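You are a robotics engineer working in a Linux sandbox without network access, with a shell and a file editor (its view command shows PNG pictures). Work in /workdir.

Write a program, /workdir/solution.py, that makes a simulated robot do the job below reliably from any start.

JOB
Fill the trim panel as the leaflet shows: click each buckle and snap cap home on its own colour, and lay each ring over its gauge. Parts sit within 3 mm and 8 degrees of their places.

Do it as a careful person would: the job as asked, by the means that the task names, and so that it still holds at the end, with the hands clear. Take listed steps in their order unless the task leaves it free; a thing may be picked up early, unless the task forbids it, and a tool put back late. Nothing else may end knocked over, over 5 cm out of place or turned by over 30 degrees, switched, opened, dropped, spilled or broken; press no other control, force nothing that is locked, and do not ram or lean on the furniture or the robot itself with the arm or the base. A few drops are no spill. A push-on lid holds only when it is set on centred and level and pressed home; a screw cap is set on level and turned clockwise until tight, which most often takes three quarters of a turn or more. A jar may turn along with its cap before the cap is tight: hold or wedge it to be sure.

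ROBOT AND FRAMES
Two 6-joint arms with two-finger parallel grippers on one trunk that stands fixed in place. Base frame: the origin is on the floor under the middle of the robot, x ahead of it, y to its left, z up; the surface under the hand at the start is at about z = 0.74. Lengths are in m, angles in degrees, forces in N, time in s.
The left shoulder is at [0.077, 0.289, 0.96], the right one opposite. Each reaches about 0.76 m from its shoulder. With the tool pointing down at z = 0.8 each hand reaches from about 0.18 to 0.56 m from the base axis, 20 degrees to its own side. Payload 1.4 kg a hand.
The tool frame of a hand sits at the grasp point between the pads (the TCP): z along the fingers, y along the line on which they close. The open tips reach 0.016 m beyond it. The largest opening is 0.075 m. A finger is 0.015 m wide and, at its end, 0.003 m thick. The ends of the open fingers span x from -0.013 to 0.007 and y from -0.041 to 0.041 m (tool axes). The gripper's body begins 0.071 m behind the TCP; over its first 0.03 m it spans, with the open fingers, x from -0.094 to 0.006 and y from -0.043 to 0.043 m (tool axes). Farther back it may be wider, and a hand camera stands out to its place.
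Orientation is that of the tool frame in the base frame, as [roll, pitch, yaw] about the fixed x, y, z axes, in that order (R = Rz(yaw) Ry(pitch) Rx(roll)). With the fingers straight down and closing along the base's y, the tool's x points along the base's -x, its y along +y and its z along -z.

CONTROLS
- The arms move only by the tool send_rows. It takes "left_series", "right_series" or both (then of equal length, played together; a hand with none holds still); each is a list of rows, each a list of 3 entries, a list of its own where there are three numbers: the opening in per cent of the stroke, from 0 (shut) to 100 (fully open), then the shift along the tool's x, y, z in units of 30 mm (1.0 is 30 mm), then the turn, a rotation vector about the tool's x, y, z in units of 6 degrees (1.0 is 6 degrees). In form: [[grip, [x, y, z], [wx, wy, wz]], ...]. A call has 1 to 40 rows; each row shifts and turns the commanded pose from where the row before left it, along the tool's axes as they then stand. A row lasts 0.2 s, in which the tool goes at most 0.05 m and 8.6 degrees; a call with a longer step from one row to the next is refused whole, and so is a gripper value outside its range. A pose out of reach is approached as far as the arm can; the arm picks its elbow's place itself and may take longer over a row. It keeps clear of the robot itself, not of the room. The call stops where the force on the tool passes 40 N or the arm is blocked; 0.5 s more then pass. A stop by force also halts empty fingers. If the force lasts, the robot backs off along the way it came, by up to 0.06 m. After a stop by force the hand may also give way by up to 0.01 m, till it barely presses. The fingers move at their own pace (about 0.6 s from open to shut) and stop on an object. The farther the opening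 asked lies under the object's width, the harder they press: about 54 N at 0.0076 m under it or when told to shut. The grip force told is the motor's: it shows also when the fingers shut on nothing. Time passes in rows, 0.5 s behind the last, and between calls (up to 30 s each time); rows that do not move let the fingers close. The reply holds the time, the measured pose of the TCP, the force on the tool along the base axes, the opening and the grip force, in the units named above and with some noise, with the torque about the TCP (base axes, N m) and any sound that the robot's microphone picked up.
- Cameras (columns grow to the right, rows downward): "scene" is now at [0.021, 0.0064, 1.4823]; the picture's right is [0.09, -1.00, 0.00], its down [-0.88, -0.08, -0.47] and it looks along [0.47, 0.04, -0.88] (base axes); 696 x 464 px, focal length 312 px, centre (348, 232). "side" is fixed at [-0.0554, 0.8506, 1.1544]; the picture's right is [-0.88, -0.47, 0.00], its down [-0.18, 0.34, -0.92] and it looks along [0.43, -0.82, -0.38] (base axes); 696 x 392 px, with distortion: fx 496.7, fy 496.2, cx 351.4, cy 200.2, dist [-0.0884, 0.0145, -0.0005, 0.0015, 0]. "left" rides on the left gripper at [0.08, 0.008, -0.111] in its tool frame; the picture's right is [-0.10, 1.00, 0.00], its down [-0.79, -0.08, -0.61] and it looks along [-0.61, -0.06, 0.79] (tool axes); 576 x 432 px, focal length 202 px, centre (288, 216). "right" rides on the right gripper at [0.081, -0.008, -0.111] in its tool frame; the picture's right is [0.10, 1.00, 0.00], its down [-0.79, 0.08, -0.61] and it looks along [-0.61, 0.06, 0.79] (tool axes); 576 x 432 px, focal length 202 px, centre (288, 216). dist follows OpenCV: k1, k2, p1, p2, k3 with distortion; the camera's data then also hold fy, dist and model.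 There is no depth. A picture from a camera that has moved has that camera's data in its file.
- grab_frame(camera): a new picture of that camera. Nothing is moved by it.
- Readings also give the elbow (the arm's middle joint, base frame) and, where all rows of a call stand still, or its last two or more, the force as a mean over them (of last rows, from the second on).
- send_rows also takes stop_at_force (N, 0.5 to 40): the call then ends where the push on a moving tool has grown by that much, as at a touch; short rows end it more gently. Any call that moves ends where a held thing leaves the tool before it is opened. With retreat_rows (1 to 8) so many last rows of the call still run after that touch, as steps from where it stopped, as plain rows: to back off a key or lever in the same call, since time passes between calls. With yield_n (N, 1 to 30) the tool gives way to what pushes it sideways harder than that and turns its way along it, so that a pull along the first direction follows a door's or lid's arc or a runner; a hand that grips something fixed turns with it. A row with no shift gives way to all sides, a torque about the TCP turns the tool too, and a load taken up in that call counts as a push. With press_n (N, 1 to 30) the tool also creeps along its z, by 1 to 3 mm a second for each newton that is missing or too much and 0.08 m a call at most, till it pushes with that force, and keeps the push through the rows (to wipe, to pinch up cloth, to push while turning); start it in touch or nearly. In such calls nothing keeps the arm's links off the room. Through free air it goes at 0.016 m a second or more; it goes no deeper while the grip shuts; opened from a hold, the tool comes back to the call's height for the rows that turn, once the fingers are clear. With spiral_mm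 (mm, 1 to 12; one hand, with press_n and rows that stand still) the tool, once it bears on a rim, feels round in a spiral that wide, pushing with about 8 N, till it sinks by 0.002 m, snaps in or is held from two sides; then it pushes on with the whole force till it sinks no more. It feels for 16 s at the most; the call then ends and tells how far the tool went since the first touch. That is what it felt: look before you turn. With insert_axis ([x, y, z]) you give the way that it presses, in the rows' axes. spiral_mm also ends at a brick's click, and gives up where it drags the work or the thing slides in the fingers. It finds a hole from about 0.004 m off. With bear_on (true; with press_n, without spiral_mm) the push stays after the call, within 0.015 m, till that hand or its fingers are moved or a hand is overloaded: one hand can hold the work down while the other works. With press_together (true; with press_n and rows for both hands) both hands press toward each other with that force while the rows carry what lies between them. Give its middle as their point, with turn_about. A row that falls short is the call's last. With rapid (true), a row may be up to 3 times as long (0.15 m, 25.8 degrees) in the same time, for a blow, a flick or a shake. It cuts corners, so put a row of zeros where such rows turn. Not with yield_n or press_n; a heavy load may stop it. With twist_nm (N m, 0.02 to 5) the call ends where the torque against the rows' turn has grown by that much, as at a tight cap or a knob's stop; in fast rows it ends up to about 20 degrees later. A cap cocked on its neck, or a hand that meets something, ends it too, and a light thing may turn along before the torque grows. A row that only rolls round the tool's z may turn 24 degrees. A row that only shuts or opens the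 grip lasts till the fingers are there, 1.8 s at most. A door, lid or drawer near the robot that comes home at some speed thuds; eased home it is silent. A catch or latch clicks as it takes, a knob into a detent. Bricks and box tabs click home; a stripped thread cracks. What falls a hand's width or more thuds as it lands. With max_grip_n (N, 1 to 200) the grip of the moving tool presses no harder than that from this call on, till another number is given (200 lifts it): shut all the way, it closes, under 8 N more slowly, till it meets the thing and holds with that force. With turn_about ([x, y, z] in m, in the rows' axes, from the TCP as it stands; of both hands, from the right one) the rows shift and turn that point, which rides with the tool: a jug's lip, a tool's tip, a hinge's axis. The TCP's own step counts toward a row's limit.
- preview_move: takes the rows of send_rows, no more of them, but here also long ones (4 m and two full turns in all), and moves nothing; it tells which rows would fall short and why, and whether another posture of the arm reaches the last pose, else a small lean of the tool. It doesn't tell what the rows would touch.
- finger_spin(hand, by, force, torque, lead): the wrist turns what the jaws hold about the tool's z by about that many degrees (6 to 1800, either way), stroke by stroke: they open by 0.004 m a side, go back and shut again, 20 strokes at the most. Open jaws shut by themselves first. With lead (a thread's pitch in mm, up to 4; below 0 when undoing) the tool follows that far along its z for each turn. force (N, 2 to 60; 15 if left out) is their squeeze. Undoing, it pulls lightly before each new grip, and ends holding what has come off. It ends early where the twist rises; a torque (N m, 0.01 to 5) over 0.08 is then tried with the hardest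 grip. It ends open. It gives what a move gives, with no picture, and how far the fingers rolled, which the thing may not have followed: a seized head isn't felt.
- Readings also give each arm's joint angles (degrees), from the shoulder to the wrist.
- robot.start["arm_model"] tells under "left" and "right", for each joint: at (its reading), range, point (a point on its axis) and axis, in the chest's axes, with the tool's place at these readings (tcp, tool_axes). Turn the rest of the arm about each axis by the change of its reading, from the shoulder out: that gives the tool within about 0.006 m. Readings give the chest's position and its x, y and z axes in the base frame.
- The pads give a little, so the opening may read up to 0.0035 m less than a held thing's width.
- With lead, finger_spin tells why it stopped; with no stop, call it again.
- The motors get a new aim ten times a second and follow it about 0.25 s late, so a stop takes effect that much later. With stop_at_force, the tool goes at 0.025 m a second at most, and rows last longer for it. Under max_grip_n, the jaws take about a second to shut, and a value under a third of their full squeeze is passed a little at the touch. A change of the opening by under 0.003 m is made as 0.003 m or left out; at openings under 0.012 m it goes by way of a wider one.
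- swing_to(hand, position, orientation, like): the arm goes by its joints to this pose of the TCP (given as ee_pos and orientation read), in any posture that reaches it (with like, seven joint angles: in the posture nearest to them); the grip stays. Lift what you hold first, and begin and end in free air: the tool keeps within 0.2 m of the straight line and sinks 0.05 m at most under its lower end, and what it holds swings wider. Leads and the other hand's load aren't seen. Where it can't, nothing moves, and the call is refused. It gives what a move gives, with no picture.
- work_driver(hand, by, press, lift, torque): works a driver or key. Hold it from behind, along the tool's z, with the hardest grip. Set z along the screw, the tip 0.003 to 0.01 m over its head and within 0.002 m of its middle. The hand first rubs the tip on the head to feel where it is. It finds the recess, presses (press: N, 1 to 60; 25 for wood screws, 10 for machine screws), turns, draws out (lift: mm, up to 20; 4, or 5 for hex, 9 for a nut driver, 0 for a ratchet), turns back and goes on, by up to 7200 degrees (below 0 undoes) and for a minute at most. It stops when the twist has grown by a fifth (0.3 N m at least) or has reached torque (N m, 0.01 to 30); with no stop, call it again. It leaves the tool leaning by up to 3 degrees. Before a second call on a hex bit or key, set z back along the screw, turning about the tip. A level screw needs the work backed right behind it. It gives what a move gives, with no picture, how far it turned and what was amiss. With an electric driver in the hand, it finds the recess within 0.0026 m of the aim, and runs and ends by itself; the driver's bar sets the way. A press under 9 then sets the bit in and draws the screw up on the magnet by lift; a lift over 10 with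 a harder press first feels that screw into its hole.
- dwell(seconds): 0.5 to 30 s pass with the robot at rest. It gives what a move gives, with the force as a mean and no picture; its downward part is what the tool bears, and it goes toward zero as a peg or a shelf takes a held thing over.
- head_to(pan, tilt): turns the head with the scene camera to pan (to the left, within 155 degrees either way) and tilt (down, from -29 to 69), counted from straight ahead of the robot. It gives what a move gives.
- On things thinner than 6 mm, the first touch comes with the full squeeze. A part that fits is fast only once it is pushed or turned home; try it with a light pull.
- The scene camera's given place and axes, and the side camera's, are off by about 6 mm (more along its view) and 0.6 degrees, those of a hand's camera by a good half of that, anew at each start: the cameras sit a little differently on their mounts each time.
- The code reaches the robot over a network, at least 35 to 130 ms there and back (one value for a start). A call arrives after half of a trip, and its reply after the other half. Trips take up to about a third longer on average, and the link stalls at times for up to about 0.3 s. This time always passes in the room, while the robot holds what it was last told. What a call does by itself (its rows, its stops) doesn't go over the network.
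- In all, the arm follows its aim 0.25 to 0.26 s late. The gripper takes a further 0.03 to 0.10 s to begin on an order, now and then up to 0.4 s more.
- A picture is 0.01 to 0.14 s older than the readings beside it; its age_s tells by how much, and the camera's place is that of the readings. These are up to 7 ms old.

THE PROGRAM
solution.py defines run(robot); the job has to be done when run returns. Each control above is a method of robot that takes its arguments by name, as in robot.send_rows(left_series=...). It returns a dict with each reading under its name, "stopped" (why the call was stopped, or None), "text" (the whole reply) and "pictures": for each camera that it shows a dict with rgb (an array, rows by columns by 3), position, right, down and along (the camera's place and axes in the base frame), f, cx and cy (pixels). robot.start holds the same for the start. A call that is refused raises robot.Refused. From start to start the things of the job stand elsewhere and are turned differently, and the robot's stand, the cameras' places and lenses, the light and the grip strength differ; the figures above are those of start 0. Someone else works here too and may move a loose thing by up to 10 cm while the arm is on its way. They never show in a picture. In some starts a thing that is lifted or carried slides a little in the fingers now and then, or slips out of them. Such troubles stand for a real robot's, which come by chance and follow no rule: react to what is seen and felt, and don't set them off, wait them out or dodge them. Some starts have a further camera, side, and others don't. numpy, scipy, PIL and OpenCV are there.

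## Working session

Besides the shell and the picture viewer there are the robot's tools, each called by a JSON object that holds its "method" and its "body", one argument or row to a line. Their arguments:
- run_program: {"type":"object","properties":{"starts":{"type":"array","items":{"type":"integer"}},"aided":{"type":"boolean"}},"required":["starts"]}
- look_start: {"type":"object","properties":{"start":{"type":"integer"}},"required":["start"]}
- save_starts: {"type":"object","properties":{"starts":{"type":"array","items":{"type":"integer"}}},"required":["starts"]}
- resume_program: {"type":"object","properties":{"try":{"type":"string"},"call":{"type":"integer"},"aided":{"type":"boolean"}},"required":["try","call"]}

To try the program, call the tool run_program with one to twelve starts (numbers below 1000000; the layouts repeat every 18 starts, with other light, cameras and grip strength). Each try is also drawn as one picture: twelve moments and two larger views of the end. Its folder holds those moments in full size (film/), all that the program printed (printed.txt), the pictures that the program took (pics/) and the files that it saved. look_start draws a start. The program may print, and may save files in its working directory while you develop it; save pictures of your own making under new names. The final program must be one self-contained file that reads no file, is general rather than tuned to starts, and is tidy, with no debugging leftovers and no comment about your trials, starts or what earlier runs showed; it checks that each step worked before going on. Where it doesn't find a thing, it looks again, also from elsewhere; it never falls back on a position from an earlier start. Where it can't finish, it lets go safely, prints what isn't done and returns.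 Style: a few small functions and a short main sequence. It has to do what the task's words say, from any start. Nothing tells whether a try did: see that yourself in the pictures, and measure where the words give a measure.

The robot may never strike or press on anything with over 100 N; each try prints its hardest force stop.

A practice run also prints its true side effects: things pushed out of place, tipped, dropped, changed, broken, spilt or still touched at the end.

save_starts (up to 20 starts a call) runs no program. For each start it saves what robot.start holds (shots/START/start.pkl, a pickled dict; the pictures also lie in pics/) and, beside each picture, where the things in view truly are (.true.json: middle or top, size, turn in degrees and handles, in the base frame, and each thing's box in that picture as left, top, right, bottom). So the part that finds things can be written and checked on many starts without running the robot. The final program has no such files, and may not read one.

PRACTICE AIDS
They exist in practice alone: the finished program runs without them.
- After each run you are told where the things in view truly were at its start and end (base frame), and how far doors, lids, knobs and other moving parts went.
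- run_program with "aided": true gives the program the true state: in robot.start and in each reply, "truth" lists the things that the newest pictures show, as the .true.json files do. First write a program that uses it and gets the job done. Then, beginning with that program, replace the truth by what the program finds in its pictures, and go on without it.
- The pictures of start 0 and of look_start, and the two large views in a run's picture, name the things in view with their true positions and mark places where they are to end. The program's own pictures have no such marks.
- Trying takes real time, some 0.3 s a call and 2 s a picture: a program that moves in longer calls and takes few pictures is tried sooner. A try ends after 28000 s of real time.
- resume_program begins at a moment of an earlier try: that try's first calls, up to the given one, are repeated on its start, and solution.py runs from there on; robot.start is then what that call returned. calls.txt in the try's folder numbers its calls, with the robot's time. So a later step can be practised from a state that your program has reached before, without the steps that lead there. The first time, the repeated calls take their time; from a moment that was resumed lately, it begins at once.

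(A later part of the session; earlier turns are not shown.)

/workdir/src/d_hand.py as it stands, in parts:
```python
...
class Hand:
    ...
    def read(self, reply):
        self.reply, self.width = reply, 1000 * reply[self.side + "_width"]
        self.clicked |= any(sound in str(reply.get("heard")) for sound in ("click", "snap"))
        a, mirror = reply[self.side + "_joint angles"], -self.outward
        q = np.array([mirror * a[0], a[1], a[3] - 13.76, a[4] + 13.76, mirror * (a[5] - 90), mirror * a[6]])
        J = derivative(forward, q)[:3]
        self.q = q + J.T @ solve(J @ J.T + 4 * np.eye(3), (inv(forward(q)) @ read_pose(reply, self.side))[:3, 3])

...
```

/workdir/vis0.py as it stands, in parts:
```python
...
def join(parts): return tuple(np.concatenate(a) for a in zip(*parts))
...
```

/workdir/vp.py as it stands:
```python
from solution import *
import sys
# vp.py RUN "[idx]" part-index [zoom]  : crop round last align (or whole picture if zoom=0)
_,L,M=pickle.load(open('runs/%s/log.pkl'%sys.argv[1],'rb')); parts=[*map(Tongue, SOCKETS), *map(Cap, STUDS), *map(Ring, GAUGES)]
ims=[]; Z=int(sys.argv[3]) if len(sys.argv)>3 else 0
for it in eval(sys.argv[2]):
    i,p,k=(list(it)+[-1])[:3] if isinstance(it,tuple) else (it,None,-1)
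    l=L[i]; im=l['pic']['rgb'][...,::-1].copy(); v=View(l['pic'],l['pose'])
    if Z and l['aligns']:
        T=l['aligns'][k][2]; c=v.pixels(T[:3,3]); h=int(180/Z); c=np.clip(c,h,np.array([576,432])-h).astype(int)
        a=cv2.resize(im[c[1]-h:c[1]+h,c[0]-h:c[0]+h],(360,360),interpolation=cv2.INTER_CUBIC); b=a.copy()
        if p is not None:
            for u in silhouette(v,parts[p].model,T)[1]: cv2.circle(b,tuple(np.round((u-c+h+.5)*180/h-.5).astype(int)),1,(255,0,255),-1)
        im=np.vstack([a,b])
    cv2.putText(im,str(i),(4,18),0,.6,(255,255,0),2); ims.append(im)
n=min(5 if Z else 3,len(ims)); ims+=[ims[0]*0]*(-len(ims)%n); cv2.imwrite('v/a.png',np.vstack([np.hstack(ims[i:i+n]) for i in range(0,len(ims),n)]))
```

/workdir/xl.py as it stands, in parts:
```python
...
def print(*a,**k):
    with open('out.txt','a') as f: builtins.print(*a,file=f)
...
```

{"method": "run_program", "body": {
  "starts": [36,37,38,39,40,41,42,44,45,49,51,52],
  "aided": true
}}

```text
start 36: the program ran to its end; ended at 1754 s after 1155 calls; force stops 1, the hardest at 40 N; side effects: none; picture: runs/031_start36/film.png
truly, at the start (base frame, m): round ring middle [0.421, -0.311, 0.757], turned -83.0 degrees; d-shaped ring middle [0.328, -0.234, 0.757], turned -83.0 degrees; square ring middle [0.492, -0.214, 0.757], turned -83.0 degrees; triangle ring middle [0.343, -0.321, 0.757], turned -83.0 degrees; oval ring middle [0.41, -0.224, 0.757], turned -83.0 degrees; buckle tongue middle [0.41, 0.45, 0.746], turned -113.0 degrees; buckle tongue middle [0.313, 0.313, 0.746], turned -83.0 degrees; buckle tongue middle [0.557, 0.334, 0.746], turned -100.0 degrees; buckle tongue middle [0.479, 0.321, 0.746], turned -66.0 degrees; buckle tongue middle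 [0.317, 0.404, 0.746], turned -71.0 degrees; buckle tongue middle [0.39, 0.312, 0.746], turned -82.0 degrees; snap cap middle [0.276, 0.076, 0.745], turned -66.0 degrees; snap cap middle [0.281, -0.132, 0.745], turned 90.0 degrees; snap cap middle [0.425, -0.396, 0.745], turned 27.0 degrees; snap cap middle [0.283, 0.128, 0.745], turned 146.0 degrees; snap cap middle [0.314, 0.016, 0.745], turned 164.0 degrees
truly, at the end (base frame, m): round ring middle [0.522, 0.21, 0.751], turned -7.0 degrees; d-shaped ring middle [0.522, 0.13, 0.751], turned -90.0 degrees; square ring middle [0.522, 0.05, 0.751], turned -90.0 degrees; triangle ring middle [0.526, -0.03, 0.751], turned -90.0 degrees; oval ring middle [0.522, -0.11, 0.751], turned -92.0 degrees; buckle tongue middle [0.362, 0.215, 0.754], turned -90.0 degrees; buckle tongue middle [0.362, 0.149, 0.754], turned -90.0 degrees; buckle tongue middle [0.362, 0.083, 0.754], turned -90.0 degrees; buckle tongue middle [0.362, 0.017, 0.754], turned -90.0 degrees; buckle tongue middle [0.36, -0.049, 0.754], turned -89.0 degrees; buckle tongue middle [0.362, -0.115, 0.754], turned -90.0 degrees; snap cap middle [0.463, 0.215, 0.756], turned -24.0 degrees; snap cap middle [0.463, 0.149, 0.756], turned 134.0 degrees; snap cap middle [0.463, 0.083, 0.756], turned 87.0 degrees; snap cap middle [0.463, 0.017, 0.756], turned 130.0 degrees; snap cap middle [0.463, -0.049, 0.756], turned 136.0 degrees
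All parts are in their places.

start 37: the program ran to its end; ended at 2019 s after 1294 calls; force stops 1, the hardest at 40 N; side effects: none; picture: runs/031_start37/film.png
truly, at the start (base frame, m): round ring middle [0.561, -0.463, 0.757], turned -81.0 degrees; d-shaped ring middle [0.465, -0.389, 0.757], turned -81.0 degrees; square ring middle [0.629, -0.363, 0.757], turned -81.0 degrees; triangle ring middle [0.483, -0.475, 0.757], turned -81.0 degrees; oval ring middle [0.547, -0.376, 0.757], turned -81.0 degrees; buckle tongue middle [0.497, 0.284, 0.746], turned -79.0 degrees; buckle tongue middle [0.41, 0.157, 0.746], turned -104.0 degrees; buckle tongue middle [0.689, 0.185, 0.746], turned -113.0 degrees; buckle tongue middle [0.69, 0.27, 0.746], turned -117.0 degrees; buckle tongue middle [0.405, 0.27, 0.746], turned -57.0 degrees; buckle tongue middle [0.492, 0.161, 0.746], turned -70.0 degrees; snap cap middle [0.37, 0.017, 0.745], turned 36.0 degrees; snap cap middle [0.468, 0.414, 0.745], turned 123.0 degrees; snap cap middle [0.381, -0.548, 0.745], turned -143.0 degrees; snap cap middle [0.334, 0.236, 0.745], turned 174.0 degrees; snap cap middle [0.703, -0.005, 0.745], turned -117.0 degrees
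truly, at the end (base frame, m): round ring middle [0.622, 0.06, 0.751], turned -6.0 degrees; d-shaped ring middle [0.623, -0.021, 0.751], turned -90.0 degrees; square ring middle [0.622, -0.1, 0.751], turned -91.0 degrees; triangle ring middle [0.62, -0.177, 0.751], turned 29.0 degrees; oval ring middle [0.622, -0.26, 0.751], turned -90.0 degrees; buckle tongue middle [0.462, 0.065, 0.754], turned -90.0 degrees; buckle tongue middle [0.462, -0.001, 0.754], turned -90.0 degrees; buckle tongue middle [0.462, -0.067, 0.754], turned -90.0 degrees; buckle tongue middle [0.462, -0.133, 0.754], turned -90.0 degrees; buckle tongue middle [0.462, -0.199, 0.754], turned -90.0 degrees; buckle tongue middle [0.462, -0.265, 0.754], turned -90.0 degrees; snap cap middle [0.563, 0.065, 0.756], turned 48.0 degrees; snap cap middle [0.563, -0.001, 0.756], turned 77.0 degrees; snap cap middle [0.563, -0.067, 0.756], turned -83.0 degrees; snap cap middle [0.563, -0.133, 0.756], turned 130.0 degrees; snap cap middle [0.563, -0.199, 0.756], turned -131.0 degrees
Not done: white cap

start 38: the program ran to its end; ended at 2468 s after 1391 calls; force stops 0; side effects: none; picture: runs/031_start38/film.png
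truly, at the start (base frame, m): round ring middle [0.499, -0.438, 0.757], turned -75.0 degrees; d-shaped ring middle [0.397, -0.375, 0.757], turned -75.0 degrees; square ring middle [0.556, -0.331, 0.757], turned -75.0 degrees; triangle ring middle [0.423, -0.458, 0.757], turned -75.0 degrees; oval ring middle [0.476, -0.353, 0.757], turned -75.0 degrees; buckle tongue middle [0.397, 0.302, 0.746], turned -109.0 degrees; buckle tongue middle [0.291, 0.222, 0.746], turned -104.0 degrees; buckle tongue middle [0.567, 0.214, 0.746], turned -85.0 degrees; buckle tongue middle [0.478, 0.258, 0.746], turned -86.0 degrees; buckle tongue middle [0.298, 0.288, 0.746], turned -67.0 degrees; buckle tongue middle [0.385, 0.238, 0.746], turned -96.0 degrees; snap cap middle [0.27, 0.047, 0.745], turned -133.0 degrees; snap cap middle [0.491, 0.192, 0.745], turned -66.0 degrees; snap cap middle [0.276, -0.075, 0.745], turned 84.0 degrees; snap cap middle [0.275, 0.137, 0.745], turned -128.0 degrees; snap cap middle [0.278, -0.19, 0.745], turned -6.0 degrees
truly, at the end (base frame, m): round ring middle [0.522, 0.11, 0.751], turned -15.0 degrees; d-shaped ring middle [0.523, 0.03, 0.751], turned -90.0 degrees; square ring middle [0.522, -0.05, 0.751], turned 1.0 degrees; triangle ring middle [0.526, -0.13, 0.751], turned -90.0 degrees; oval ring middle [0.522, -0.21, 0.751], turned -90.0 degrees; buckle tongue middle [0.362, 0.115, 0.754], turned -90.0 degrees; buckle tongue middle [0.362, 0.049, 0.754], turned -90.0 degrees; buckle tongue middle [0.362, -0.017, 0.754], turned -90.0 degrees; buckle tongue middle [0.362, -0.083, 0.754], turned -90.0 degrees; buckle tongue middle [0.298, 0.288, 0.746], turned -67.0 degrees; buckle tongue middle [0.293, 0.21, 0.746], turned -30.0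 degrees; snap cap middle [0.463, 0.115, 0.756], turned -103.0 degrees; snap cap middle [0.463, 0.049, 0.756], turned -82.0 degrees; snap cap middle [0.463, -0.017, 0.756], turned 56.0 degrees; snap cap middle [0.463, -0.083, 0.756], turned -159.0 degrees; snap cap middle [0.463, -0.149, 0.756], turned -36.0 degrees
Not done: black buckle, yellow buckle

start 39: the program ran to its end; ended at 1637 s after 1084 calls; force stops 1, the hardest at 40 N; side effects: none; picture: runs/031_start39/film.png
truly, at the start (base frame, m): round ring middle [0.499, -0.41, 0.757], turned -92.0 degrees; d-shaped ring middle [0.42, -0.319, 0.757], turned -92.0 degrees; square ring middle [0.585, -0.325, 0.757], turned -92.0 degrees; triangle ring middle [0.421, -0.407, 0.757], turned -92.0 degrees; oval ring middle [0.502, -0.322, 0.757], turned -92.0 degrees; buckle tongue middle [0.442, 0.36, 0.746], turned -52.0 degrees; buckle tongue middle [0.375, 0.29, 0.746], turned -92.0 degrees; buckle tongue middle [0.566, 0.269, 0.746], turned -100.0 degrees; buckle tongue middle [0.556, 0.343, 0.746], turned -94.0 degrees; buckle tongue middle [0.343, 0.408, 0.746], turned -95.0 degrees; buckle tongue middle [0.455, 0.272, 0.746], turned -92.0 degrees; snap cap middle [0.357, -0.262, 0.745], turned 11.0 degrees; snap cap middle [0.328, 0.211, 0.745], turned -46.0 degrees; snap cap middle [0.633, -0.218, 0.745], turned -22.0 degrees; snap cap middle [0.325, 0.029, 0.745], turned -31.0 degrees; snap cap middle [0.311, -0.088, 0.745], turned 24.0 degrees
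truly, at the end (base frame, m): round ring middle [0.572, 0.159, 0.751], turned -16.0 degrees; d-shaped ring middle [0.572, 0.08, 0.751], turned -93.0 degrees; square ring middle [0.573, 0.0, 0.751], turned -90.0 degrees; triangle ring middle [0.577, -0.08, 0.751], turned -90.0 degrees; oval ring middle [0.572, -0.16, 0.751], turned -90.0 degrees; buckle tongue middle [0.412, 0.165, 0.754], turned -90.0 degrees; buckle tongue middle [0.412, 0.099, 0.754], turned -90.0 degrees; buckle tongue middle [0.412, 0.033, 0.754], turned -90.0 degrees; buckle tongue middle [0.412, -0.033, 0.754], turned -90.0 degrees; buckle tongue middle [0.412, -0.099, 0.754], turned -90.0 degrees; buckle tongue middle [0.412, -0.165, 0.754], turned -90.0 degrees; snap cap middle [0.513, 0.165, 0.756], turned 70.0 degrees; snap cap middle [0.513, 0.099, 0.756], turned -60.0 degrees; snap cap middle [0.513, 0.033, 0.756], turned -37.0 degrees; snap cap middle [0.513, -0.033, 0.756], turned -47.0 degrees; snap cap middle [0.513, -0.099, 0.756], turned 10.0 degrees
All parts are in their places.

start 40: the program ran to its end; ended at 1432 s after 925 calls; force stops 0; side effects: none; picture: runs/031_start40/film.png
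truly, at the start (base frame, m): round ring middle [0.485, -0.324, 0.757], turned -78.0 degrees; d-shaped ring middle [0.386, -0.254, 0.757], turned -78.0 degrees; square ring middle [0.549, -0.221, 0.757], turned -78.0 degrees; triangle ring middle [0.408, -0.34, 0.757], turned -78.0 degrees; oval ring middle [0.467, -0.238, 0.757], turned -78.0 degrees; buckle tongue middle [0.457, 0.417, 0.746], turned -76.0 degrees; buckle tongue middle [0.358, 0.316, 0.746], turned -91.0 degrees; buckle tongue middle [0.608, 0.351, 0.746], turned -103.0 degrees; buckle tongue middle [0.541, 0.453, 0.746], turned -108.0 degrees; buckle tongue middle [0.359, 0.435, 0.746], turned -72.0 degrees; buckle tongue middle [0.522, 0.336, 0.746], turned -93.0 degrees; snap cap middle [0.328, 0.162, 0.745], turned 150.0 degrees; snap cap middle [0.448, 0.306, 0.745], turned 74.0 degrees; snap cap middle [0.307, -0.166, 0.745], turned 148.0 degrees; snap cap middle [0.337, 0.074, 0.745], turned 158.0 degrees; snap cap middle [0.323, 0.263, 0.745], turned -6.0 degrees
truly, at the end (base frame, m): round ring middle [0.571, 0.21, 0.751], turned -17.0 degrees; d-shaped ring middle [0.572, 0.13, 0.751], turned -89.0 degrees; square ring middle [0.572, 0.05, 0.751], turned -1.0 degrees; triangle ring middle [0.576, -0.03, 0.751], turned -90.0 degrees; oval ring middle [0.572, -0.11, 0.751], turned -90.0 degrees; buckle tongue middle [0.412, 0.215, 0.754], turned -90.0 degrees; buckle tongue middle [0.412, 0.149, 0.754], turned -90.0 degrees; buckle tongue middle [0.412, 0.083, 0.754], turned -90.0 degrees; buckle tongue middle [0.412, 0.017, 0.754], turned -90.0 degrees; buckle tongue middle [0.412, -0.049, 0.754], turned -90.0 degrees; buckle tongue middle [0.412, -0.115, 0.754], turned -90.0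 degrees; snap cap middle [0.513, 0.215, 0.756], turned 165.0 degrees; snap cap middle [0.513, 0.149, 0.756], turned 58.0 degrees; snap cap middle [0.513, 0.083, 0.756], turned 179.0 degrees; snap cap middle [0.513, 0.017, 0.756], turned 172.0 degrees; snap cap middle [0.513, -0.049, 0.756], turned 8.0 degrees
All parts are in their places.

start 41: the program ran to its end; ended at 1791 s after 1126 calls; force stops 5, the hardest at 40 N; side effects: none; picture: runs/031_start41/film.png
truly, at the start (base frame, m): round ring middle [0.574, -0.466, 0.757], turned -84.0 degrees; d-shaped ring middle [0.483, -0.388, 0.757], turned -84.0 degrees; square ring middle [0.647, -0.37, 0.757], turned -84.0 degrees; triangle ring middle [0.496, -0.475, 0.757], turned -84.0 degrees; oval ring middle [0.565, -0.379, 0.757], turned -84.0 degrees; buckle tongue middle [0.488, 0.306, 0.746], turned -83.0 degrees; buckle tongue middle [0.395, 0.234, 0.746], turned -94.0 degrees; buckle tongue middle [0.598, 0.221, 0.746], turned -117.0 degrees; buckle tongue middle [0.562, 0.347, 0.746], turned -83.0 degrees; buckle tongue middle [0.407, 0.366, 0.746], turned -97.0 degrees; buckle tongue middle [0.504, 0.227, 0.746], turned -94.0 degrees; snap cap middle [0.396, -0.176, 0.745], turned -96.0 degrees; snap cap middle [0.422, 0.292, 0.745], turned -53.0 degrees; snap cap middle [0.705, -0.267, 0.745], turned -97.0 degrees; snap cap middle [0.366, 0.111, 0.745], turned 88.0 degrees; snap cap middle [0.365, 0.148, 0.745], turned 178.0 degrees
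truly, at the end (base frame, m): round ring middle [0.622, 0.11, 0.751], turned 6.0 degrees; d-shaped ring middle [0.622, 0.03, 0.751], turned -90.0 degrees; square ring middle [0.622, -0.05, 0.751], turned -90.0 degrees; triangle ring middle [0.627, -0.13, 0.751], turned -91.0 degrees; oval ring middle [0.622, -0.21, 0.751], turned -89.0 degrees; buckle tongue middle [0.462, 0.115, 0.754], turned -90.0 degrees; buckle tongue middle [0.46, 0.049, 0.754], turned -90.0 degrees; buckle tongue middle [0.462, -0.017, 0.754], turned -90.0 degrees; buckle tongue middle [0.461, -0.083, 0.754], turned -90.0 degrees; buckle tongue middle [0.46, -0.149, 0.754], turned -90.0 degrees; buckle tongue middle [0.462, -0.215, 0.754], turned -90.0 degrees; snap cap middle [0.563, 0.115, 0.756], turned -51.0 degrees; snap cap middle [0.563, 0.049, 0.756], turned -83.0 degrees; snap cap middle [0.589, 0.026, 0.753], turned -10.0 degrees; snap cap middle [0.563, -0.083, 0.756], turned 60.0 degrees; snap cap middle [0.563, -0.149, 0.756], turned 133.0 degrees
Not done: white cap

start 42: the program ran to its end; ended at 1942 s after 1209 calls; force stops 0; side effects: none; picture: runs/031_start42/film.png
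truly, at the start (base frame, m): round ring middle [0.536, -0.417, 0.757], turned -101.0 degrees; d-shaped ring middle [0.471, -0.315, 0.757], turned -101.0 degrees; square ring middle [0.633, -0.346, 0.757], turned -101.0 degrees; triangle ring middle [0.458, -0.402, 0.757], turned -101.0 degrees; oval ring middle [0.552, -0.33, 0.757], turned -101.0 degrees; buckle tongue middle [0.548, 0.309, 0.746], turned -87.0 degrees; buckle tongue middle [0.429, 0.223, 0.746], turned -90.0 degrees; buckle tongue middle [0.677, 0.219, 0.746], turned -62.0 degrees; buckle tongue middle [0.676, 0.352, 0.746], turned -120.0 degrees; buckle tongue middle [0.465, 0.282, 0.746], turned -93.0 degrees; buckle tongue middle [0.547, 0.25, 0.746], turned -87.0 degrees; snap cap middle [0.457, -0.149, 0.745], turned 93.0 degrees; snap cap middle [0.404, -0.182, 0.745], turned -70.0 degrees; snap cap middle [0.444, -0.066, 0.745], turned 127.0 degrees; snap cap middle [0.432, 0.088, 0.745], turned 56.0 degrees; snap cap middle [0.439, 0.039, 0.745], turned -40.0 degrees
truly, at the end (base frame, m): round ring middle [0.672, 0.11, 0.751], turned -25.0 degrees; d-shaped ring middle [0.678, 0.009, 0.755], turned -15.0 degrees; square ring middle [0.672, -0.051, 0.751], turned -89.0 degrees; triangle ring middle [0.677, -0.13, 0.751], turned -90.0 degrees; oval ring middle [0.672, -0.21, 0.751], turned -92.0 degrees; buckle tongue middle [0.512, 0.115, 0.754], turned -90.0 degrees; buckle tongue middle [0.512, 0.049, 0.754], turned -90.0 degrees; buckle tongue middle [0.512, -0.017, 0.754], turned -90.0 degrees; buckle tongue middle [0.512, -0.083, 0.754], turned -90.0 degrees; buckle tongue middle [0.512, -0.149, 0.754], turned -90.0 degrees; buckle tongue middle [0.511, -0.215, 0.754],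 turned -90.0 degrees; snap cap middle [0.613, 0.115, 0.756], turned 98.0 degrees; snap cap middle [0.613, 0.049, 0.756], turned -40.0 degrees; snap cap middle [0.613, -0.017, 0.756], turned 127.0 degrees; snap cap middle [0.613, -0.083, 0.756], turned 26.0 degrees; snap cap middle [0.613, -0.149, 0.756], turned -70.0 degrees
Not done: D ring

start 44: the program ran to its end; ended at 2627 s after 1568 calls; force stops 3, the hardest at 40 N; side effects: none; picture: runs/031_start44/film.png
truly, at the start (base frame, m): round ring middle [0.598, -0.441, 0.757], turned -103.0 degrees; d-shaped ring middle [0.538, -0.336, 0.757], turned -103.0 degrees; square ring middle [0.699, -0.375, 0.757], turned -103.0 degrees; triangle ring middle [0.522, -0.423, 0.757], turned -103.0 degrees; oval ring middle [0.619, -0.356, 0.757], turned -103.0 degrees; buckle tongue middle [0.548, 0.334, 0.746], turned -75.0 degrees; buckle tongue middle [0.435, 0.211, 0.746], turned -92.0 degrees; buckle tongue middle [0.747, 0.212, 0.746], turned -110.0 degrees; buckle tongue middle [0.655, 0.278, 0.746], turned -83.0 degrees; buckle tongue middle [0.447, 0.352, 0.746], turned -70.0 degrees; buckle tongue middle [0.565, 0.244, 0.746], turned -92.0 degrees; snap cap middle [0.409, -0.093, 0.745], turned -91.0 degrees; snap cap middle [0.423, -0.146, 0.745], turned -140.0 degrees; snap cap middle [0.423, -0.226, 0.745], turned -70.0 degrees; snap cap middle [0.445, 0.102, 0.745], turned 164.0 degrees; snap cap middle [0.404, 0.106, 0.745], turned 89.0 degrees
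truly, at the end (base frame, m): round ring middle [0.672, 0.11, 0.751], turned -28.0 degrees; d-shaped ring middle [0.674, 0.008, 0.755], turned -86.0 degrees; square ring middle [0.596, -0.049, 0.753], turned -91.0 degrees; triangle ring middle [0.676, -0.131, 0.751], turned -90.0 degrees; oval ring middle [0.672, -0.21, 0.751], turned -92.0 degrees; buckle tongue middle [0.512, 0.115, 0.754], turned -90.0 degrees; buckle tongue middle [0.512, 0.049, 0.754], turned -90.0 degrees; buckle tongue middle [0.512, -0.017, 0.754], turned -90.0 degrees; buckle tongue middle [0.512, -0.083, 0.754], turned -90.0 degrees; buckle tongue middle [0.512, -0.149, 0.754], turned -90.0 degrees; buckle tongue middle [0.512, -0.215, 0.754], turned -90.0 degrees; snap cap middle [0.613, 0.115, 0.756], turned -60.0 degrees; snap cap middle [0.613, 0.049, 0.756], turned -125.0 degrees; snap cap middle [0.613, -0.017, 0.756], turned -55.0 degrees; snap cap middle [0.613, -0.083, 0.756], turned 133.0 degrees; snap cap middle [0.613, -0.149, 0.756], turned 57.0 degrees
Not done: D ring, square ring, triangle ring

start 45: the program ran to its end; ended at 2848 s after 1632 calls; force stops 1, the hardest at 40 N; side effects: tb dee on the floor; picture: runs/031_start45/film.png
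truly, at the start (base frame, m): round ring middle [0.529, -0.491, 0.757], turned -110.0 degrees; d-shaped ring middle [0.48, -0.38, 0.757], turned -110.0 degrees; square ring middle [0.636, -0.436, 0.757], turned -110.0 degrees; triangle ring middle [0.455, -0.465, 0.757], turned -110.0 degrees; oval ring middle [0.558, -0.408, 0.757], turned -110.0 degrees; buckle tongue middle [0.559, 0.247, 0.746], turned -68.0 degrees; buckle tongue middle [0.467, 0.203, 0.746], turned -105.0 degrees; buckle tongue middle [0.619, 0.178, 0.746], turned -112.0 degrees; buckle tongue middle [0.712, 0.183, 0.746], turned -93.0 degrees; buckle tongue middle [0.449, 0.287, 0.746], turned -88.0 degrees; buckle tongue middle [0.547, 0.185, 0.746], turned -93.0 degrees; snap cap middle [0.438, 0.018, 0.745], turned 46.0 degrees; snap cap middle [0.587, 0.392, 0.745], turned -171.0 degrees; snap cap middle [0.437, -0.191, 0.745], turned 89.0 degrees; snap cap middle [0.426, -0.05, 0.745], turned 67.0 degrees; snap cap middle [0.418, 0.118, 0.745], turned 81.0 degrees
truly, at the end (base frame, m): round ring middle [0.673, 0.059, 0.751], turned -33.0 degrees; d-shaped ring middle [0.37, 0.512, 0.003], turned 22.0 degrees; square ring middle [0.672, -0.1, 0.751], turned -89.0 degrees; triangle ring middle [0.677, -0.18, 0.751], turned -90.0 degrees; oval ring middle [0.672, -0.26, 0.751], turned -91.0 degrees; buckle tongue middle [0.512, 0.065, 0.754], turned -90.0 degrees; buckle tongue middle [0.512, -0.001, 0.754], turned -90.0 degrees; buckle tongue middle [0.512, -0.067, 0.754], turned -90.0 degrees; buckle tongue middle [0.512, -0.133, 0.754], turned -90.0 degrees; buckle tongue middle [0.425, -0.122, 0.746], turned -123.0 degrees; buckle tongue middle [0.512, -0.265, 0.754], turned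 -90.0 degrees; snap cap middle [0.613, 0.065, 0.756], turned 47.0 degrees; snap cap middle [0.613, -0.001, 0.756], turned 142.0 degrees; snap cap middle [0.613, -0.067, 0.756], turned 103.0 degrees; snap cap middle [0.613, -0.133, 0.756], turned 49.0 degrees; snap cap middle [0.613, -0.199, 0.756], turned 47.0 degrees
Not done: black buckle, white cap, D ring

start 49: the program ran to its end; ended at 2037 s after 1231 calls; force stops 0; side effects: tb dee on the floor; picture: runs/031_start49/film.png
truly, at the start (base frame, m): round ring middle [0.641, -0.458, 0.757], turned -91.0 degrees; d-shaped ring middle [0.56, -0.368, 0.757], turned -91.0 degrees; square ring middle [0.725, -0.371, 0.757], turned -91.0 degrees; triangle ring middle [0.562, -0.456, 0.757], turned -91.0 degrees; oval ring middle [0.642, -0.37, 0.757], turned -91.0 degrees; buckle tongue middle [0.546, 0.346, 0.746], turned -101.0 degrees; buckle tongue middle [0.448, 0.246, 0.746], turned -100.0 degrees; buckle tongue middle [0.724, 0.191, 0.746], turned -100.0 degrees; buckle tongue middle [0.627, 0.361, 0.746], turned -85.0 degrees; buckle tongue middle [0.431, 0.352, 0.746], turned -87.0 degrees; buckle tongue middle [0.612, 0.234, 0.746], turned -100.0 degrees; snap cap middle [0.455, -0.344, 0.745], turned 48.0 degrees; snap cap middle [0.397, -0.103, 0.745], turned 92.0 degrees; snap cap middle [0.758, -0.124, 0.745], turned -60.0 degrees; snap cap middle [0.545, -0.29, 0.745], turned 156.0 degrees; snap cap middle [0.435, -0.24, 0.745], turned 73.0 degrees
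truly, at the end (base frame, m): round ring middle [0.672, 0.11, 0.751], turned -16.0 degrees; d-shaped ring middle [0.644, -0.699, 0.003], turned 140.0 degrees; square ring middle [0.672, -0.05, 0.751], turned -89.0 degrees; triangle ring middle [0.677, -0.131, 0.751], turned -91.0 degrees; oval ring middle [0.672, -0.21, 0.751], turned -88.0 degrees; buckle tongue middle [0.512, 0.115, 0.754], turned -90.0 degrees; buckle tongue middle [0.512, 0.049, 0.754], turned -90.0 degrees; buckle tongue middle [0.512, -0.017, 0.754], turned -90.0 degrees; buckle tongue middle [0.512, -0.083, 0.754], turned -90.0 degrees; buckle tongue middle [0.512, -0.149, 0.754], turned -90.0 degrees; buckle tongue middle [0.512, -0.215, 0.754], turned -90.0 degrees; snap cap middle [0.613, 0.115, 0.756], turned 108.0 degrees; snap cap middle [0.613, 0.049, 0.756], turned 108.0 degrees; snap cap middle [0.613, -0.017, 0.756], turned -45.0 degrees; snap cap middle [0.613, -0.083, 0.756], turned 171.0 degrees; snap cap middle [0.613, -0.149, 0.756], turned 73.0 degrees
Not done: D ring

start 51: the program ran to its end; ended at 2073 s after 1390 calls; force stops 3, the hardest at 40 N; side effects: none; picture: runs/031_start51/film.png
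truly, at the start (base frame, m): round ring middle [0.644, -0.362, 0.757], turned -58.0 degrees; d-shaped ring middle [0.527, -0.331, 0.757], turned -58.0 degrees; square ring middle [0.668, -0.244, 0.757], turned -58.0 degrees; triangle ring middle [0.577, -0.404, 0.757], turned -58.0 degrees; oval ring middle [0.597, -0.287, 0.757], turned -58.0 degrees; buckle tongue middle [0.548, 0.393, 0.746], turned -90.0 degrees; buckle tongue middle [0.473, 0.342, 0.746], turned -83.0 degrees; buckle tongue middle [0.672, 0.341, 0.746], turned -87.0 degrees; buckle tongue middle [0.719, 0.418, 0.746], turned -116.0 degrees; buckle tongue middle [0.466, 0.463, 0.746], turned -80.0 degrees; buckle tongue middle [0.547, 0.335, 0.746], turned -93.0 degrees; snap cap middle [0.438, -0.131, 0.745], turned 168.0 degrees; snap cap middle [0.442, 0.154, 0.745], turned 53.0 degrees; snap cap middle [0.419, -0.186, 0.745], turned 38.0 degrees; snap cap middle [0.448, 0.217, 0.745], turned -123.0 degrees; snap cap middle [0.752, 0.255, 0.745], turned -110.0 degrees
truly, at the end (base frame, m): round ring middle [0.672, 0.21, 0.751], turned 4.0 degrees; d-shaped ring middle [0.672, 0.129, 0.751], turned -93.0 degrees; square ring middle [0.683, 0.048, 0.754], turned 1.0 degrees; triangle ring middle [0.67, -0.027, 0.751], turned 32.0 degrees; oval ring middle [0.671, -0.11, 0.751], turned -89.0 degrees; buckle tongue middle [0.512, 0.215, 0.754], turned -90.0 degrees; buckle tongue middle [0.512, 0.149, 0.754], turned -90.0 degrees; buckle tongue middle [0.512, 0.083, 0.754], turned -90.0 degrees; buckle tongue middle [0.512, 0.017, 0.754], turned -90.0 degrees; buckle tongue middle [0.512, -0.049, 0.754], turned -90.0 degrees; buckle tongue middle [0.512, -0.115, 0.754], turned -90.0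 degrees; snap cap middle [0.613, 0.215, 0.756], turned -163.0 degrees; snap cap middle [0.613, 0.149, 0.756], turned 54.0 degrees; snap cap middle [0.613, 0.083, 0.756], turned 85.0 degrees; snap cap middle [0.613, 0.017, 0.756], turned -138.0 degrees; snap cap middle [0.613, -0.049, 0.756], turned -156.0 degrees
All parts are in their places.

start 52: the program ran to its end; ended at 1751 s after 1093 calls; force stops 0; side effects: none; picture: runs/031_start52/film.png
truly, at the start (base frame, m): round ring middle [0.572, -0.318, 0.757], turned -92.0 degrees; d-shaped ring middle [0.492, -0.227, 0.757], turned -92.0 degrees; square ring middle [0.658, -0.232, 0.757], turned -92.0 degrees; triangle ring middle [0.493, -0.315, 0.757], turned -92.0 degrees; oval ring middle [0.575, -0.23, 0.757], turned -92.0 degrees; buckle tongue middle [0.513, 0.469, 0.746], turned -96.0 degrees; buckle tongue middle [0.383, 0.381, 0.746], turned -85.0 degrees; buckle tongue middle [0.685, 0.396, 0.746], turned -87.0 degrees; buckle tongue middle [0.613, 0.46, 0.746], turned -115.0 degrees; buckle tongue middle [0.394, 0.499, 0.746], turned -60.0 degrees; buckle tongue middle [0.528, 0.396, 0.746], turned -85.0 degrees; snap cap middle [0.376, -0.011, 0.745], turned -126.0 degrees; snap cap middle [0.364, 0.294, 0.745], turned -102.0 degrees; snap cap middle [0.406, -0.118, 0.745], turned -164.0 degrees; snap cap middle [0.373, 0.099, 0.745], turned -86.0 degrees; snap cap middle [0.39, 0.193, 0.745], turned -25.0 degrees
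truly, at the end (base frame, m): round ring middle [0.622, 0.26, 0.751], turned -2.0 degrees; d-shaped ring middle [0.622, 0.18, 0.751], turned -88.0 degrees; square ring middle [0.623, 0.099, 0.751], turned -1.0 degrees; triangle ring middle [0.627, 0.005, 0.755], turned -84.0 degrees; oval ring middle [0.622, -0.06, 0.751], turned -91.0 degrees; buckle tongue middle [0.462, 0.265, 0.754], turned -90.0 degrees; buckle tongue middle [0.462, 0.199, 0.754], turned -90.0 degrees; buckle tongue middle [0.462, 0.133, 0.754], turned -90.0 degrees; buckle tongue middle [0.462, 0.067, 0.754], turned -90.0 degrees; buckle tongue middle [0.462, 0.001, 0.754], turned -90.0 degrees; buckle tongue middle [0.462, -0.065, 0.754], turned -90.0 degrees; snap cap middle [0.563, 0.265, 0.756], turned -79.0 degrees; snap cap middle [0.563, 0.199, 0.756], turned -116.0 degrees; snap cap middle [0.563, 0.133, 0.756], turned -119.0 degrees; snap cap middle [0.563, 0.067, 0.756], turned -85.0 degrees; snap cap middle [0.563, 0.001, 0.756], turned -40.0 degrees
Not done: triangle ring
```

```bash
cd /workdir; cat > su.py <<'E'
import sys,glob,re
# per part: calls, attempts
for d in sorted(glob.glob('runs/%s_start*'%sys.argv[1]),key=lambda d:int(d.split('start')[1])):
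    t=open(d+'/out.txt').read(); bl=t.split('== ')[1:]; P={}
    calls=[int(b.split('\n')[0].split()[-1]) for b in bl]; calls.append(len(open(d+'/calls.txt').readlines()))
    for b,c0,c1 in zip(bl,calls,calls[1:]):
        n=''.join(w[:k] for w,k in zip(b.split()[:2],(3,1))); 
        code='x' if 'locate False' in b else 'D' if 'DRAG' in b else 'p' if 'pick False' in b else 'r' if ' final' not in b else 'F'*b.count('lined True')+'f'*b.count('lined False')+'s'*('lined' not in b)+'h'*('home False' in b)+'!'*b.count('STOPPED')+'v'*('put ' in b)
        P.setdefault(n,[]).append(('A' if 'AJAR' in b else '')+code)
    print(d.split('start')[1],calls[-1],' '.join('%s:%s'%(k,','.join(v)) for k,v in P.items() if v not in(['F'],['r','F'])))
E
python su.py 031
```

```text
36 1155 blub:FF!!!! whib:ffff!v,ffffv,F greb:FF redc:FF! bluc:p,p,F whic:FFFF Dr:r,Fh,AFh,AFh,AFh,AF
37 1294 whib:ffffv,F yelb:r,p,F yelc:FFFF!!!v,F blac:FFFfv,F bluc:D,D,r,F whic:f!v,p,p,x,x,x,x,x,x,x,x,x,x,x,p,x ovar:FF
38 1391 redb:FF! whib:p,ffffv,ffffv,F greb:p,F blab:x,x,x,x,x,x,x,x,x,x,x,x,x,x,x,x yelb:r,ffffv,ffffv,ffffv,ffffv,ffffv,ffffv,ffffv,ffffv,ffffv,ffffv,ffffv,ffffv,ffffv,ffffv,ffffv Dr:Fh,AF trir:p,F
39 1084 yelb:FF yelc:r,FFFFv,F Dr:r,Fh,AF squr:FFh,AF
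40 925 blub:F! redb:F! whib:FF redc:FFF whic:Ffffv,F
41 1126 blub:F! redb:F! blab:r,F!! yelb:r,FF!!!! yelc:FF redc:r,FF! bluc:F! whic:ffff!!v,x,x,x,x,x,x,x,x,x,x,x,x,x,x,x Dr:r,FF!
42 1209 blub:F! greb:FF yelb:r,FF!! yelc:Ffff!v,F grec:F! blac:FF! bluc:FF! whic:F! Dr:r,FF!v,x,x,D,x,x,x,x,x,x,x,x,p,x,x
44 1568 blub:F! whib:D,ffffv,F blab:r,F!!! yelb:r,FF!!! blac:ffffv,F whic:FFF!! Dr:r,f!v,f!v,x,x,x,x,x,D,D,D,x,x,x,x,x squr:ffffv,ffff!v,x,x,x,x,x,x,x,x,x,x,x,x,x,x trir:Ffff!v,Fh,Ap,x,x,x,x,x,x,x,x,x,x,x,x,x
45 1632 whib:FF blab:r,x,x,x,x,x,x,x,x,x,x,x,x,x,x,x yelb:r,F! blac:FFFF!!!!v,FFF!! whic:D,D,x,p,x,x,x,x,x,x,x,x,x,x,x,x Dr:ffff!v,p,p,p,p,p,x
49 1231 blab:r,F! redc:D,D,r,F Dr:r,p,p,p,x,p,x,x,x,x,x,x,x,x,x,x squr:Fh,Affffv,F
51 1390 blub:p,FF! greb:D,r,F blab:FFF grec:FFFF!!!!v,F whic:FF! Dr:r,Ffff!v,F squr:r,ffffv,F trir:FF
52 1093 whib:FFF redc:FF squr:r,FFF trir:Fh,Ap,x,x,x,x,x,x,x,x,x,x,x,x,x,x
```

```bash
cd /workdir; cat > bl.py <<'E'
import sys
# bl.py RUN name [first last]
t=open('runs/%s/out.txt'%sys.argv[1]).read().split('== ')[1:]
b=[x for x in t if x.startswith(sys.argv[2])]; s=slice(*map(int,sys.argv[3:])) if len(sys.argv)>3 else slice(None)
for x in b[s]: print('\n'.join(' '.join(l.split())[:210].replace('[ ','[') for l in x.rstrip().split('\n')))
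E
python bl.py 031_start36 "white buckle"; python bl.py 031_start38 "yellow buckle" 0 3;  python bl.py 031_start38 "black buckle" 0 3
```

```text
white buckle call 120
locate True [112.2 284.9 -8. -8.9] 23:88/96,45,25,13,96 68/47/36 63/42/24
plan left cost 3 tilt 30 final
pick True w 35.2/35.6 [1. 0. 0.7 0. -0.3 0. ] 24:56/86 25:60/86 26:60/85
lined False w 35.2 slip [0. 0. 0. 0. 0. 0.] aim [271.2 254.6 315.4 6.3 -34.2 -8.6] T[362, 149, 754] y-90.0 t90
lined False w 35.2 slip [0. 0. 0. 0. 0. 0.] aim [271.2 254.6 315.4 6.3 -34.2 -8.6] T[362, 149, 754] y-90.0 t90
lined False w 35.2 slip [0. 0. 0. 0. 0. 0.] aim [271.2 254.6 315.4 6.3 -34.2 -8.6] T[362, 149, 754] y-90.0 t90
lined False w 35.2 slip [0. 0. 0. 0. 0. 0.] aim [271.2 254.6 315.4 6.3 -34.2 -8.6] T[362, 149, 754] y-90.0 t90
STOPPED 139 stopped in row 2 (left hand): the force on the tool passed its limit at 40 N (the readings are from after the
put [88.7 301.6 51.7 179.2]
white buckle call 146
locate True [91.3 299.1 -8. -1. ] 27:93/95,51,21,20,95 73/50/36 65/42/28
plan left cost 2 tilt 24 final
pick True w 34.8/35.6 [0.1 0. -0.3 0. -0. 0. ] 28:53/89
lined False w 34.8 slip [0. 0. -0. 0. -0. 0.] aim [246.6 270.3 102.8 1.7 -11.9 -0.9] T[362, 149, 754] y-90.0 t90
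lined False w 34.8 slip [0. 0. -0. 0. -0. 0.] aim [246.6 270.3 102.8 1.7 -11.9 -0.9] T[362, 149, 754] y-90.0 t90
lined False w 34.8 slip [0. 0. -0. 0. -0. 0.] aim [246.6 270.3 102.8 1.7 -11.9 -0.9] T[362, 149, 754] y-90.0 t90
lined False w 34.8 slip [0. 0. -0. 0. -0. 0.] aim [246.6 270.3 102.8 1.7 -11.9 -0.9] T[362, 149, 754] y-90.0 t90
put [-45.9 362.1 53.5 -165.7]
white buckle call 169
locate True [-49.1 358.1 -8. 13.5] 29:93/98,45,39,32,98 70/49/38 62/40/27
plan left cost 0 tilt 4 final
pick True w 35.2/35.6 [1. 0. 0.4 0. -0.3 0. ] 30:82/98 31:84/98 32:83/98
lined True w 35.2 slip [-0.4 -0.1 0.3 -0.5 -0.9 -1.1] aim [-0.3 -0.3 -0. -0.9 -0.6 0.3] 33:82/86 34:80/87 35:83/90 36:83/84 37:82/89 T[337, 79, 765] y-90.0 t94
lower [-31. -0.7 0.8 -0.9 -2.9 0.3] tip 1.1
slide [-4. 0.8 0.9 0.1 -1.3 0.2] tip 1.7
press True 2 [0.3 0.1 1.4 -0.3 -2. 0. ] tip 2.0
yellow buckle call 294
locate True [-59.5 287.9 -8. -6.8] 46:90/100,53,100 76/59/33 80/62
plan left cost 9 tilt 2 [-149. 260. -8. 60.]
pick True w 35.2/35.6 [0.7 0. 1.7 0. -0.1 0. ] 47:93/98
put [-122.8 237.2 52.1 -119.9]
yellow buckle call 320
locate True [-139.4 257. -8. 59.3] 48:83/95,53,45,40,95 78/60/33 79/55/20
plan right cost 1 tilt 26 final
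pick True w 35.2/35.6 [0.8 0. 0.6 0. 0.3 0. ] 49:44/95 50:49/91 51:46/91
lined False w 35.2 slip [-0. 0. 0. 0. 0. 0.] aim [-2. 451.6 314.3 20. -25.4 57.2] T[362, -83, 754] y-90.0 t90
lined False w 35.2 slip [-0. 0. 0. 0. 0. 0.] aim [-2. 451.6 314.3 20. -25.4 57.2] T[362, -83, 754] y-90.0 t90
lined False w 35.2 slip [-0. 0. 0. 0. 0. 0.] aim [-2. 451.6 314.3 20. -25.4 57.2] T[362, -83, 754] y-90.0 t90
lined False w 35.2 slip [-0. 0. 0. 0. 0. 0.] aim [-2. 451.6 314.3 20. -25.4 57.2] T[362, -83, 754] y-90.0 t90
put [-150.7 256.9 55.1 -120. ]
yellow buckle call 353
locate True [-147. 258.5 -8. 59.9] 52:79/90,52,91 80/60/34 81/56
plan right cost 1 tilt 24 final
pick True w 34.8/35.6 [-0.7 0. 0.4 0. 0.2 0. ] 53:41/93 54:47/95 55:44/94
lined False w 34.8 slip [0. 0. -0. 0. 0. 0.] aim [-59.6 311.1 617.2 40.5 -53.9 51.7] T[362, -83, 754] y-90.0 t90
lined False w 34.8 slip [0. 0. -0. 0. 0. 0.] aim [-59.6 311.1 617.2 40.5 -53.9 51.7] T[362, -83, 754] y-90.0 t90
lined False w 34.8 slip [0. 0. -0. 0. 0. 0.] aim [-59.6 311.1 617.2 40.5 -53.9 51.7] T[362, -83, 754] y-90.0 t90
lined False w 34.8 slip [0. 0. -0. 0. 0. 0.] aim [-59.6 311.1 617.2 40.5 -53.9 51.7] T[362, -83, 754] y-90.0 t90
put [-150.6 257.3 49. -120. ]
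black buckle call 252
locate False [-146. 338. -8. 20.] 41:93/68,41 78/60/37 80/59
black buckle call 260
locate False [-168. 330. -8. -160.] 42:93/38,33 61/56/37 59/55
black buckle call 268
locate False [-154. 324. -8. -80.] 43:93/32,35 59/58/38 58/57
```

```bash
cd /workdir; python bl.py 031_start45 "black buckle" 0 7;  python bl.py 031_start38 "black buckle" 5 7; python vp.py 031_start38 "[(41,4,0)]" 3; cp v/a.png v/b.png; grep -h -A1 "== black buckle" runs/031*/out.txt | grep "locate True" | cut -c1-120
```

```text
black buckle call 213
locate True [-144.1 386.9 -8. 1.3] 34:84/88,52,86 69/63/34 74/58
plan left cost 9 tilt 24 [-173. -20. -8. -30.]
pick True w 35.0/35.6 [-0.7 0. -0.2 0. 0.3 0. ] 35:59/89 36:76/81 37:76/76
put [-176.8 -23.6 49.8 150.5]
black buckle call 242
locate False [-166. -24. -8. -30.] 38:84/69,50,54,30 70/62/35 73/55/25
black buckle call 252
locate False [-182. -28. -8. -120.] 39:81/52,33,59,62 61/61/33 58/54/36
black buckle call 262
locate False [-170. -6. -8. 60.] 40:80/38,45,40,41 61/60/34 58/52/36
black buckle call 270
locate False [-188. -8. -8. 140.] 41:77/52,51,35,17 61/45/33 53/39/36
black buckle call 278
locate False [-188. -8. -8. 140.] 53/39/36 45/43/34
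black buckle call 371
locate False [-168. -22. -8. -30.] 52:81/66,36,32,64 71/60/32 74/55/30
black buckle call 286
locate False [-146. 338. -8. 20.] 45:94/67,40 80/61/37 80/60
black buckle call 478
locate False [-168. 330. -8. -160.] 66:94/38,33 60/55/36 60/56
    locate True [-126.8  353.3   -8.    19. ] 46:90/93,48,34,93 75/63/37 81/62/16
    locate True [-137.4  370.7   -8.    32.7] 39:82/94,39,93 76/62/37 77/58
    locate True [-171.2   42.    -8.     0.1] 43:81/86,33,48,67,86 74/60/37 79/57/28
    locate True [-151.   408.4   -8.    -4.3] 30:98/82,41,85 75/57/36 78/59
    locate True [-134.8  385.    -8.    17.7] 36:99/88,50,81 79/59/37 80/60
    locate True [-136.1  416.5   -8.    -7.1] 33:93/89,50,85 78/59/38 79/61
    locate True [-172.2  -17.3   -8.   -15.7] 36:83/85,51,33,25,90 74/60/38 74/54/36
    locate True [-128.7  332.2   -8.    -2. ] 37:90/82,52,75,85 72/62/42 75/59/17
    locate True [-177.9   42.    -8.    -0.8] 40:87/95,47,72,61,94 72/62/41 77/51/35
    locate True [-147.   402.4   -8.    19.7] 42:92/81,48,79 75/65/32 81/60
    locate True [-173.1   98.8   -8.    14.7] 45:82/97,48,65,57,97 72/62/32 73/54/24
    locate True [-144.1  386.9   -8.     1.3] 34:84/88,52,86 69/63/34 74/58
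    locate True [-162.9  402.7   -8.     2.7] 36:96/92,52,89 74/61/33 80/61
    locate True [-174.6   43.8   -8.    -0.6] 40:89/96,44,39,68,96 72/62/33 77/54/26
    locate True [-127.5  414.5   -8.    10.6] 49:99/86,50,85 75/63/36 78/60
    locate True [-149.3  400.9   -8.    29.9] 44:80/85,50,86 70/63/35 80/61
```

View /workdir/v/a.png

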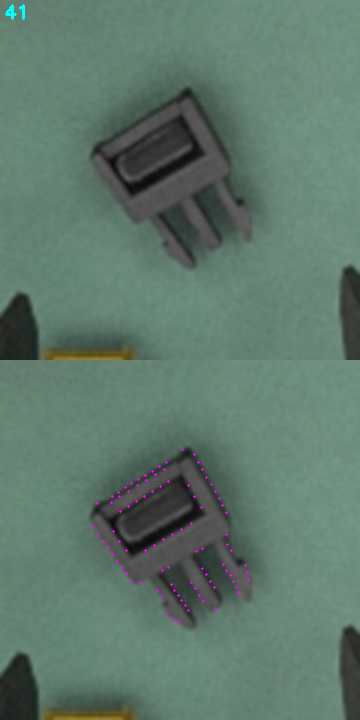

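```bash
cd /workdir; python bl.py 031_start37 "white cap" 0 4; python bl.py 031_start41 "white cap" 0 2; python bl.py 031_start45 "white cap" 0 5;  python bl.py 031_start37 "yellow cap" 0 1
```

```text
white cap call 851
locate True [-158.4 -137.9 -8. -0. ] 125:62/85,66,62,82 83/40/39 82/28/26
plan right cost 0 tilt 18 final
pick True w 18.8/19.5 [-0.5 0. 0.8 0. -0.1 0. ] 126:57/100 127:69/100 128:65/96
STOPPED 879 stopped in row 3 (right hand): the held thing left the tool; the commanded pose is now the measured one
lined False w 0.0 slip [-19.7 -1.4 -5.3 -0.5 19.3 -0.1] aim [-16. -1. 1. -1. 18.2 -0.2] 129:95/78 130:96/93 131:95/41,62 T[563, -199, 756] y-131.0 t0
put [27.1 -165.1 54.8 180. ]
white cap call 887
locate True [49.6 -160.2 0. 0. ] 132:95/53,74,53,10,74 41/39/31 48/45/41
plan right cost 1 tilt 24 final
pick False w 35.0/19.5 133:93/32
white cap call 898
locate True [35.8 -164.3 0. 0. ] 134:96/39,75,23,14,64 39/37/31 44/41/33
plan right cost 1 tilt 22 final
pick False w 35.0/19.5 135:96/50
white cap call 909
locate False [40. -168. 0. 0.] 136:97/42,39,25,14 39/37/31 45/42/33
white cap call 603
locate True [-154. 74.1 -8. 0. ] 97:75/100,62,61,100 82/41/37 79/37/31
plan right cost 0 tilt 16 final
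pick True w 18.6/19.5 [0. 0. 0.5 0. 0.3 0. ] 98:82/100 99:77/100 100:77/100
lined False w 18.6 slip [-16.1 -0.3 -2.5 0.1 16.9 -0. ] aim [-14.2 0. 0.7 0.3 16.5 -0.5] 101:92/75 102:92/64,64 103:94/57,77 T[563, -149, 756] y133.0 t0
lined False w 18.6 slip [-3.1 -1.7 -4.8 -0.6 17.5 0.1] aim [0. -0.2 0. -0.8 17.1 -0. ] 104:91/36,89 T[563, -149, 756] y133.0 t0
lined False w 18.6 slip [-3.1 -4.5 -3.2 4.4 14.4 -0. ] aim [-2.7 -6.1 0.4 4.1 14. -0.3] 105:64/46,67 T[563, -149, 756] y133.0 t0
lined False w 18.6 slip [0.2 0.2 -1.4 0.2 0.7 -0. ] aim [2.3 7.3 -0.4 7.7 -0.8 0.2] 106:24/60,85 107:23/64,85 108:21/65,82 109:31/53,59 T[563, -149, 756] y133.0 t0
SHORT 676 an: row 7 (row 7: joint 4 at its end (1 is at the shoulder); short by 0.014 m and 0.0 degrees)
STOPPED 677 stopped in row 3 (right hand): the force on the tool passed its limit at 40 N (the readings are from after the
SHORT 679 an: row 2 (row 2: joint 4 at its end (1 is at the shoulder); short by 0.011 m and 1.0 degrees)
STOPPED 680 stopped in row 3 (right hand): the force on the tool passed its limit at 40 N (the readings are from after the
put [-86. -152.4 42.3 -160.2]
white cap call 687
locate False [-60. -130. 0. 0.] 110:92/53,57,46 49/41/39 44/44/16
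white cap call 816
locate True [159.4 -68.2 -8. 0. ] 111:96/96,30,31,42,96 77/46/39 80/32/30
plan right cost 282 tilt 50 DRAG
dragged from [159.4 -68.2 -8. 0. ] 112:2/20
white cap call 827
locate True [157. -72.5 -8. -0. ] 113:97/96,46,40,46,92 76/47/38 80/33/30
plan right cost 265 tilt 50 DRAG
dragged from [147.8 -72.9 -8. 0. ] 114:11/100 115:12/100 116:6/91
white cap call 874
locate False [132. -82. -8. 0.] 117:96/60,53,31,53 71/48/45 69/43/28
white cap call 888
locate True [-10.5 224.9 0. -0. ] 118:85/75,36,75 47/45/34 45/39
plan left cost 9 tilt 26 [-161. 180. -8. -30.]
pick False w 34.7/19.5 119:61/42
white cap call 903
locate False [-8. 220. 0. 0.] 120:89/71,53,42,82 48/45/29 48/39/19
yellow cap call 350
locate True [-173.7 116.1 -8. -0. ] 60:56/100,100 82/40/34 78
plan left cost 1 tilt 26 final
pick True w 18.6/19.5 [-0.2 0. -0.3 0. 0.1 0. ] 61:77/100 62:75/100
lined True w 18.6 slip [0.5 -0.1 0.1 0. 1. 0. ] aim [-0.2 -0.2 -0. -0.2 1. 0.1] 63:85/94 64:82/94 65:84/100 T[564, 64, 765] y51.0 t1
lower [-0. -0. -0.8 -0.2 1.1 0.1] tip 3.9
press False 4 [-0.6 0.5 -2.3 -0. -0.6 0.2] tip 2.4
lined True w 18.6 slip [-0.1 -0. -0. -0. 0. -0. ] aim [-0.1 -0. -0. -0.1 -0.1 0.1] 66:83/100 67:84/100 T[563, 65, 764] y51.0 t1
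lower [-0.6 0.3 -0.9 -0.1 0.1 0.1] tip 3.9
press False 4 [0.1 -0.5 -2.1 -0.1 -1. 0. ] tip 2.6
lined True w 18.6 slip [-0. 0. 0.1 0. -0. 0. ] aim [-0.1 -0. -0. -0.1 -0.3 0.1] 68:84/94 T[563, 65, 764] y50.0 t2
lower [0.2 0. -0.3 -0.1 -0.2 0.1] tip 4.4
STOPPED 415 stopped in row 7 (left hand): the arm was blocked (hand on something outside); the commanded pose is now the m
press False 4 [0.4 -0.5 -2.4 -0.1 -1.5 0.1] tip 2.2
lined True w 18.6 slip [0.1 0. -0.1 0. 0. 0. ] aim [0.2 0.1 0. -0.3 -0.1 0.1] 69:86/100 70:81/100 71:83/100 72:81/100 73:84/100 T[565, 65, 766] y50.0 t2
lower [0.5 -0.3 -0.2 -0.3 -0.1 0. ] tip 4.6
STOPPED 452 stopped in row 7 (left hand): the arm was blocked (hand on something outside); the commanded pose is now the m
press False 4 [1.4 -0.2 -0.2 -0.2 -0.5 0. ] tip 4.6
STOPPED 457 stopped in row 2 (left hand): the force on the tool passed its limit at 40 N (the readings are from after the
put [-150.1 174.4 49.1 150. ]
```

```bash
cd /workdir; python vp.py 031_start37 "[(129,11),(130,11),(131,11),(132,11,1),(134,11,1)]" 3; cp v/a.png v/b.png; python vp.py 031_start41 "[(101,11),(102,11),(103,11),(104,11),(105,11)]" 3; python -c "
import cv2,numpy as np
cv2.imwrite('v/a.png',np.vstack([cv2.imread('v/b.png'),cv2.imread('v/a.png')]))"
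```

```text
(no output)
```

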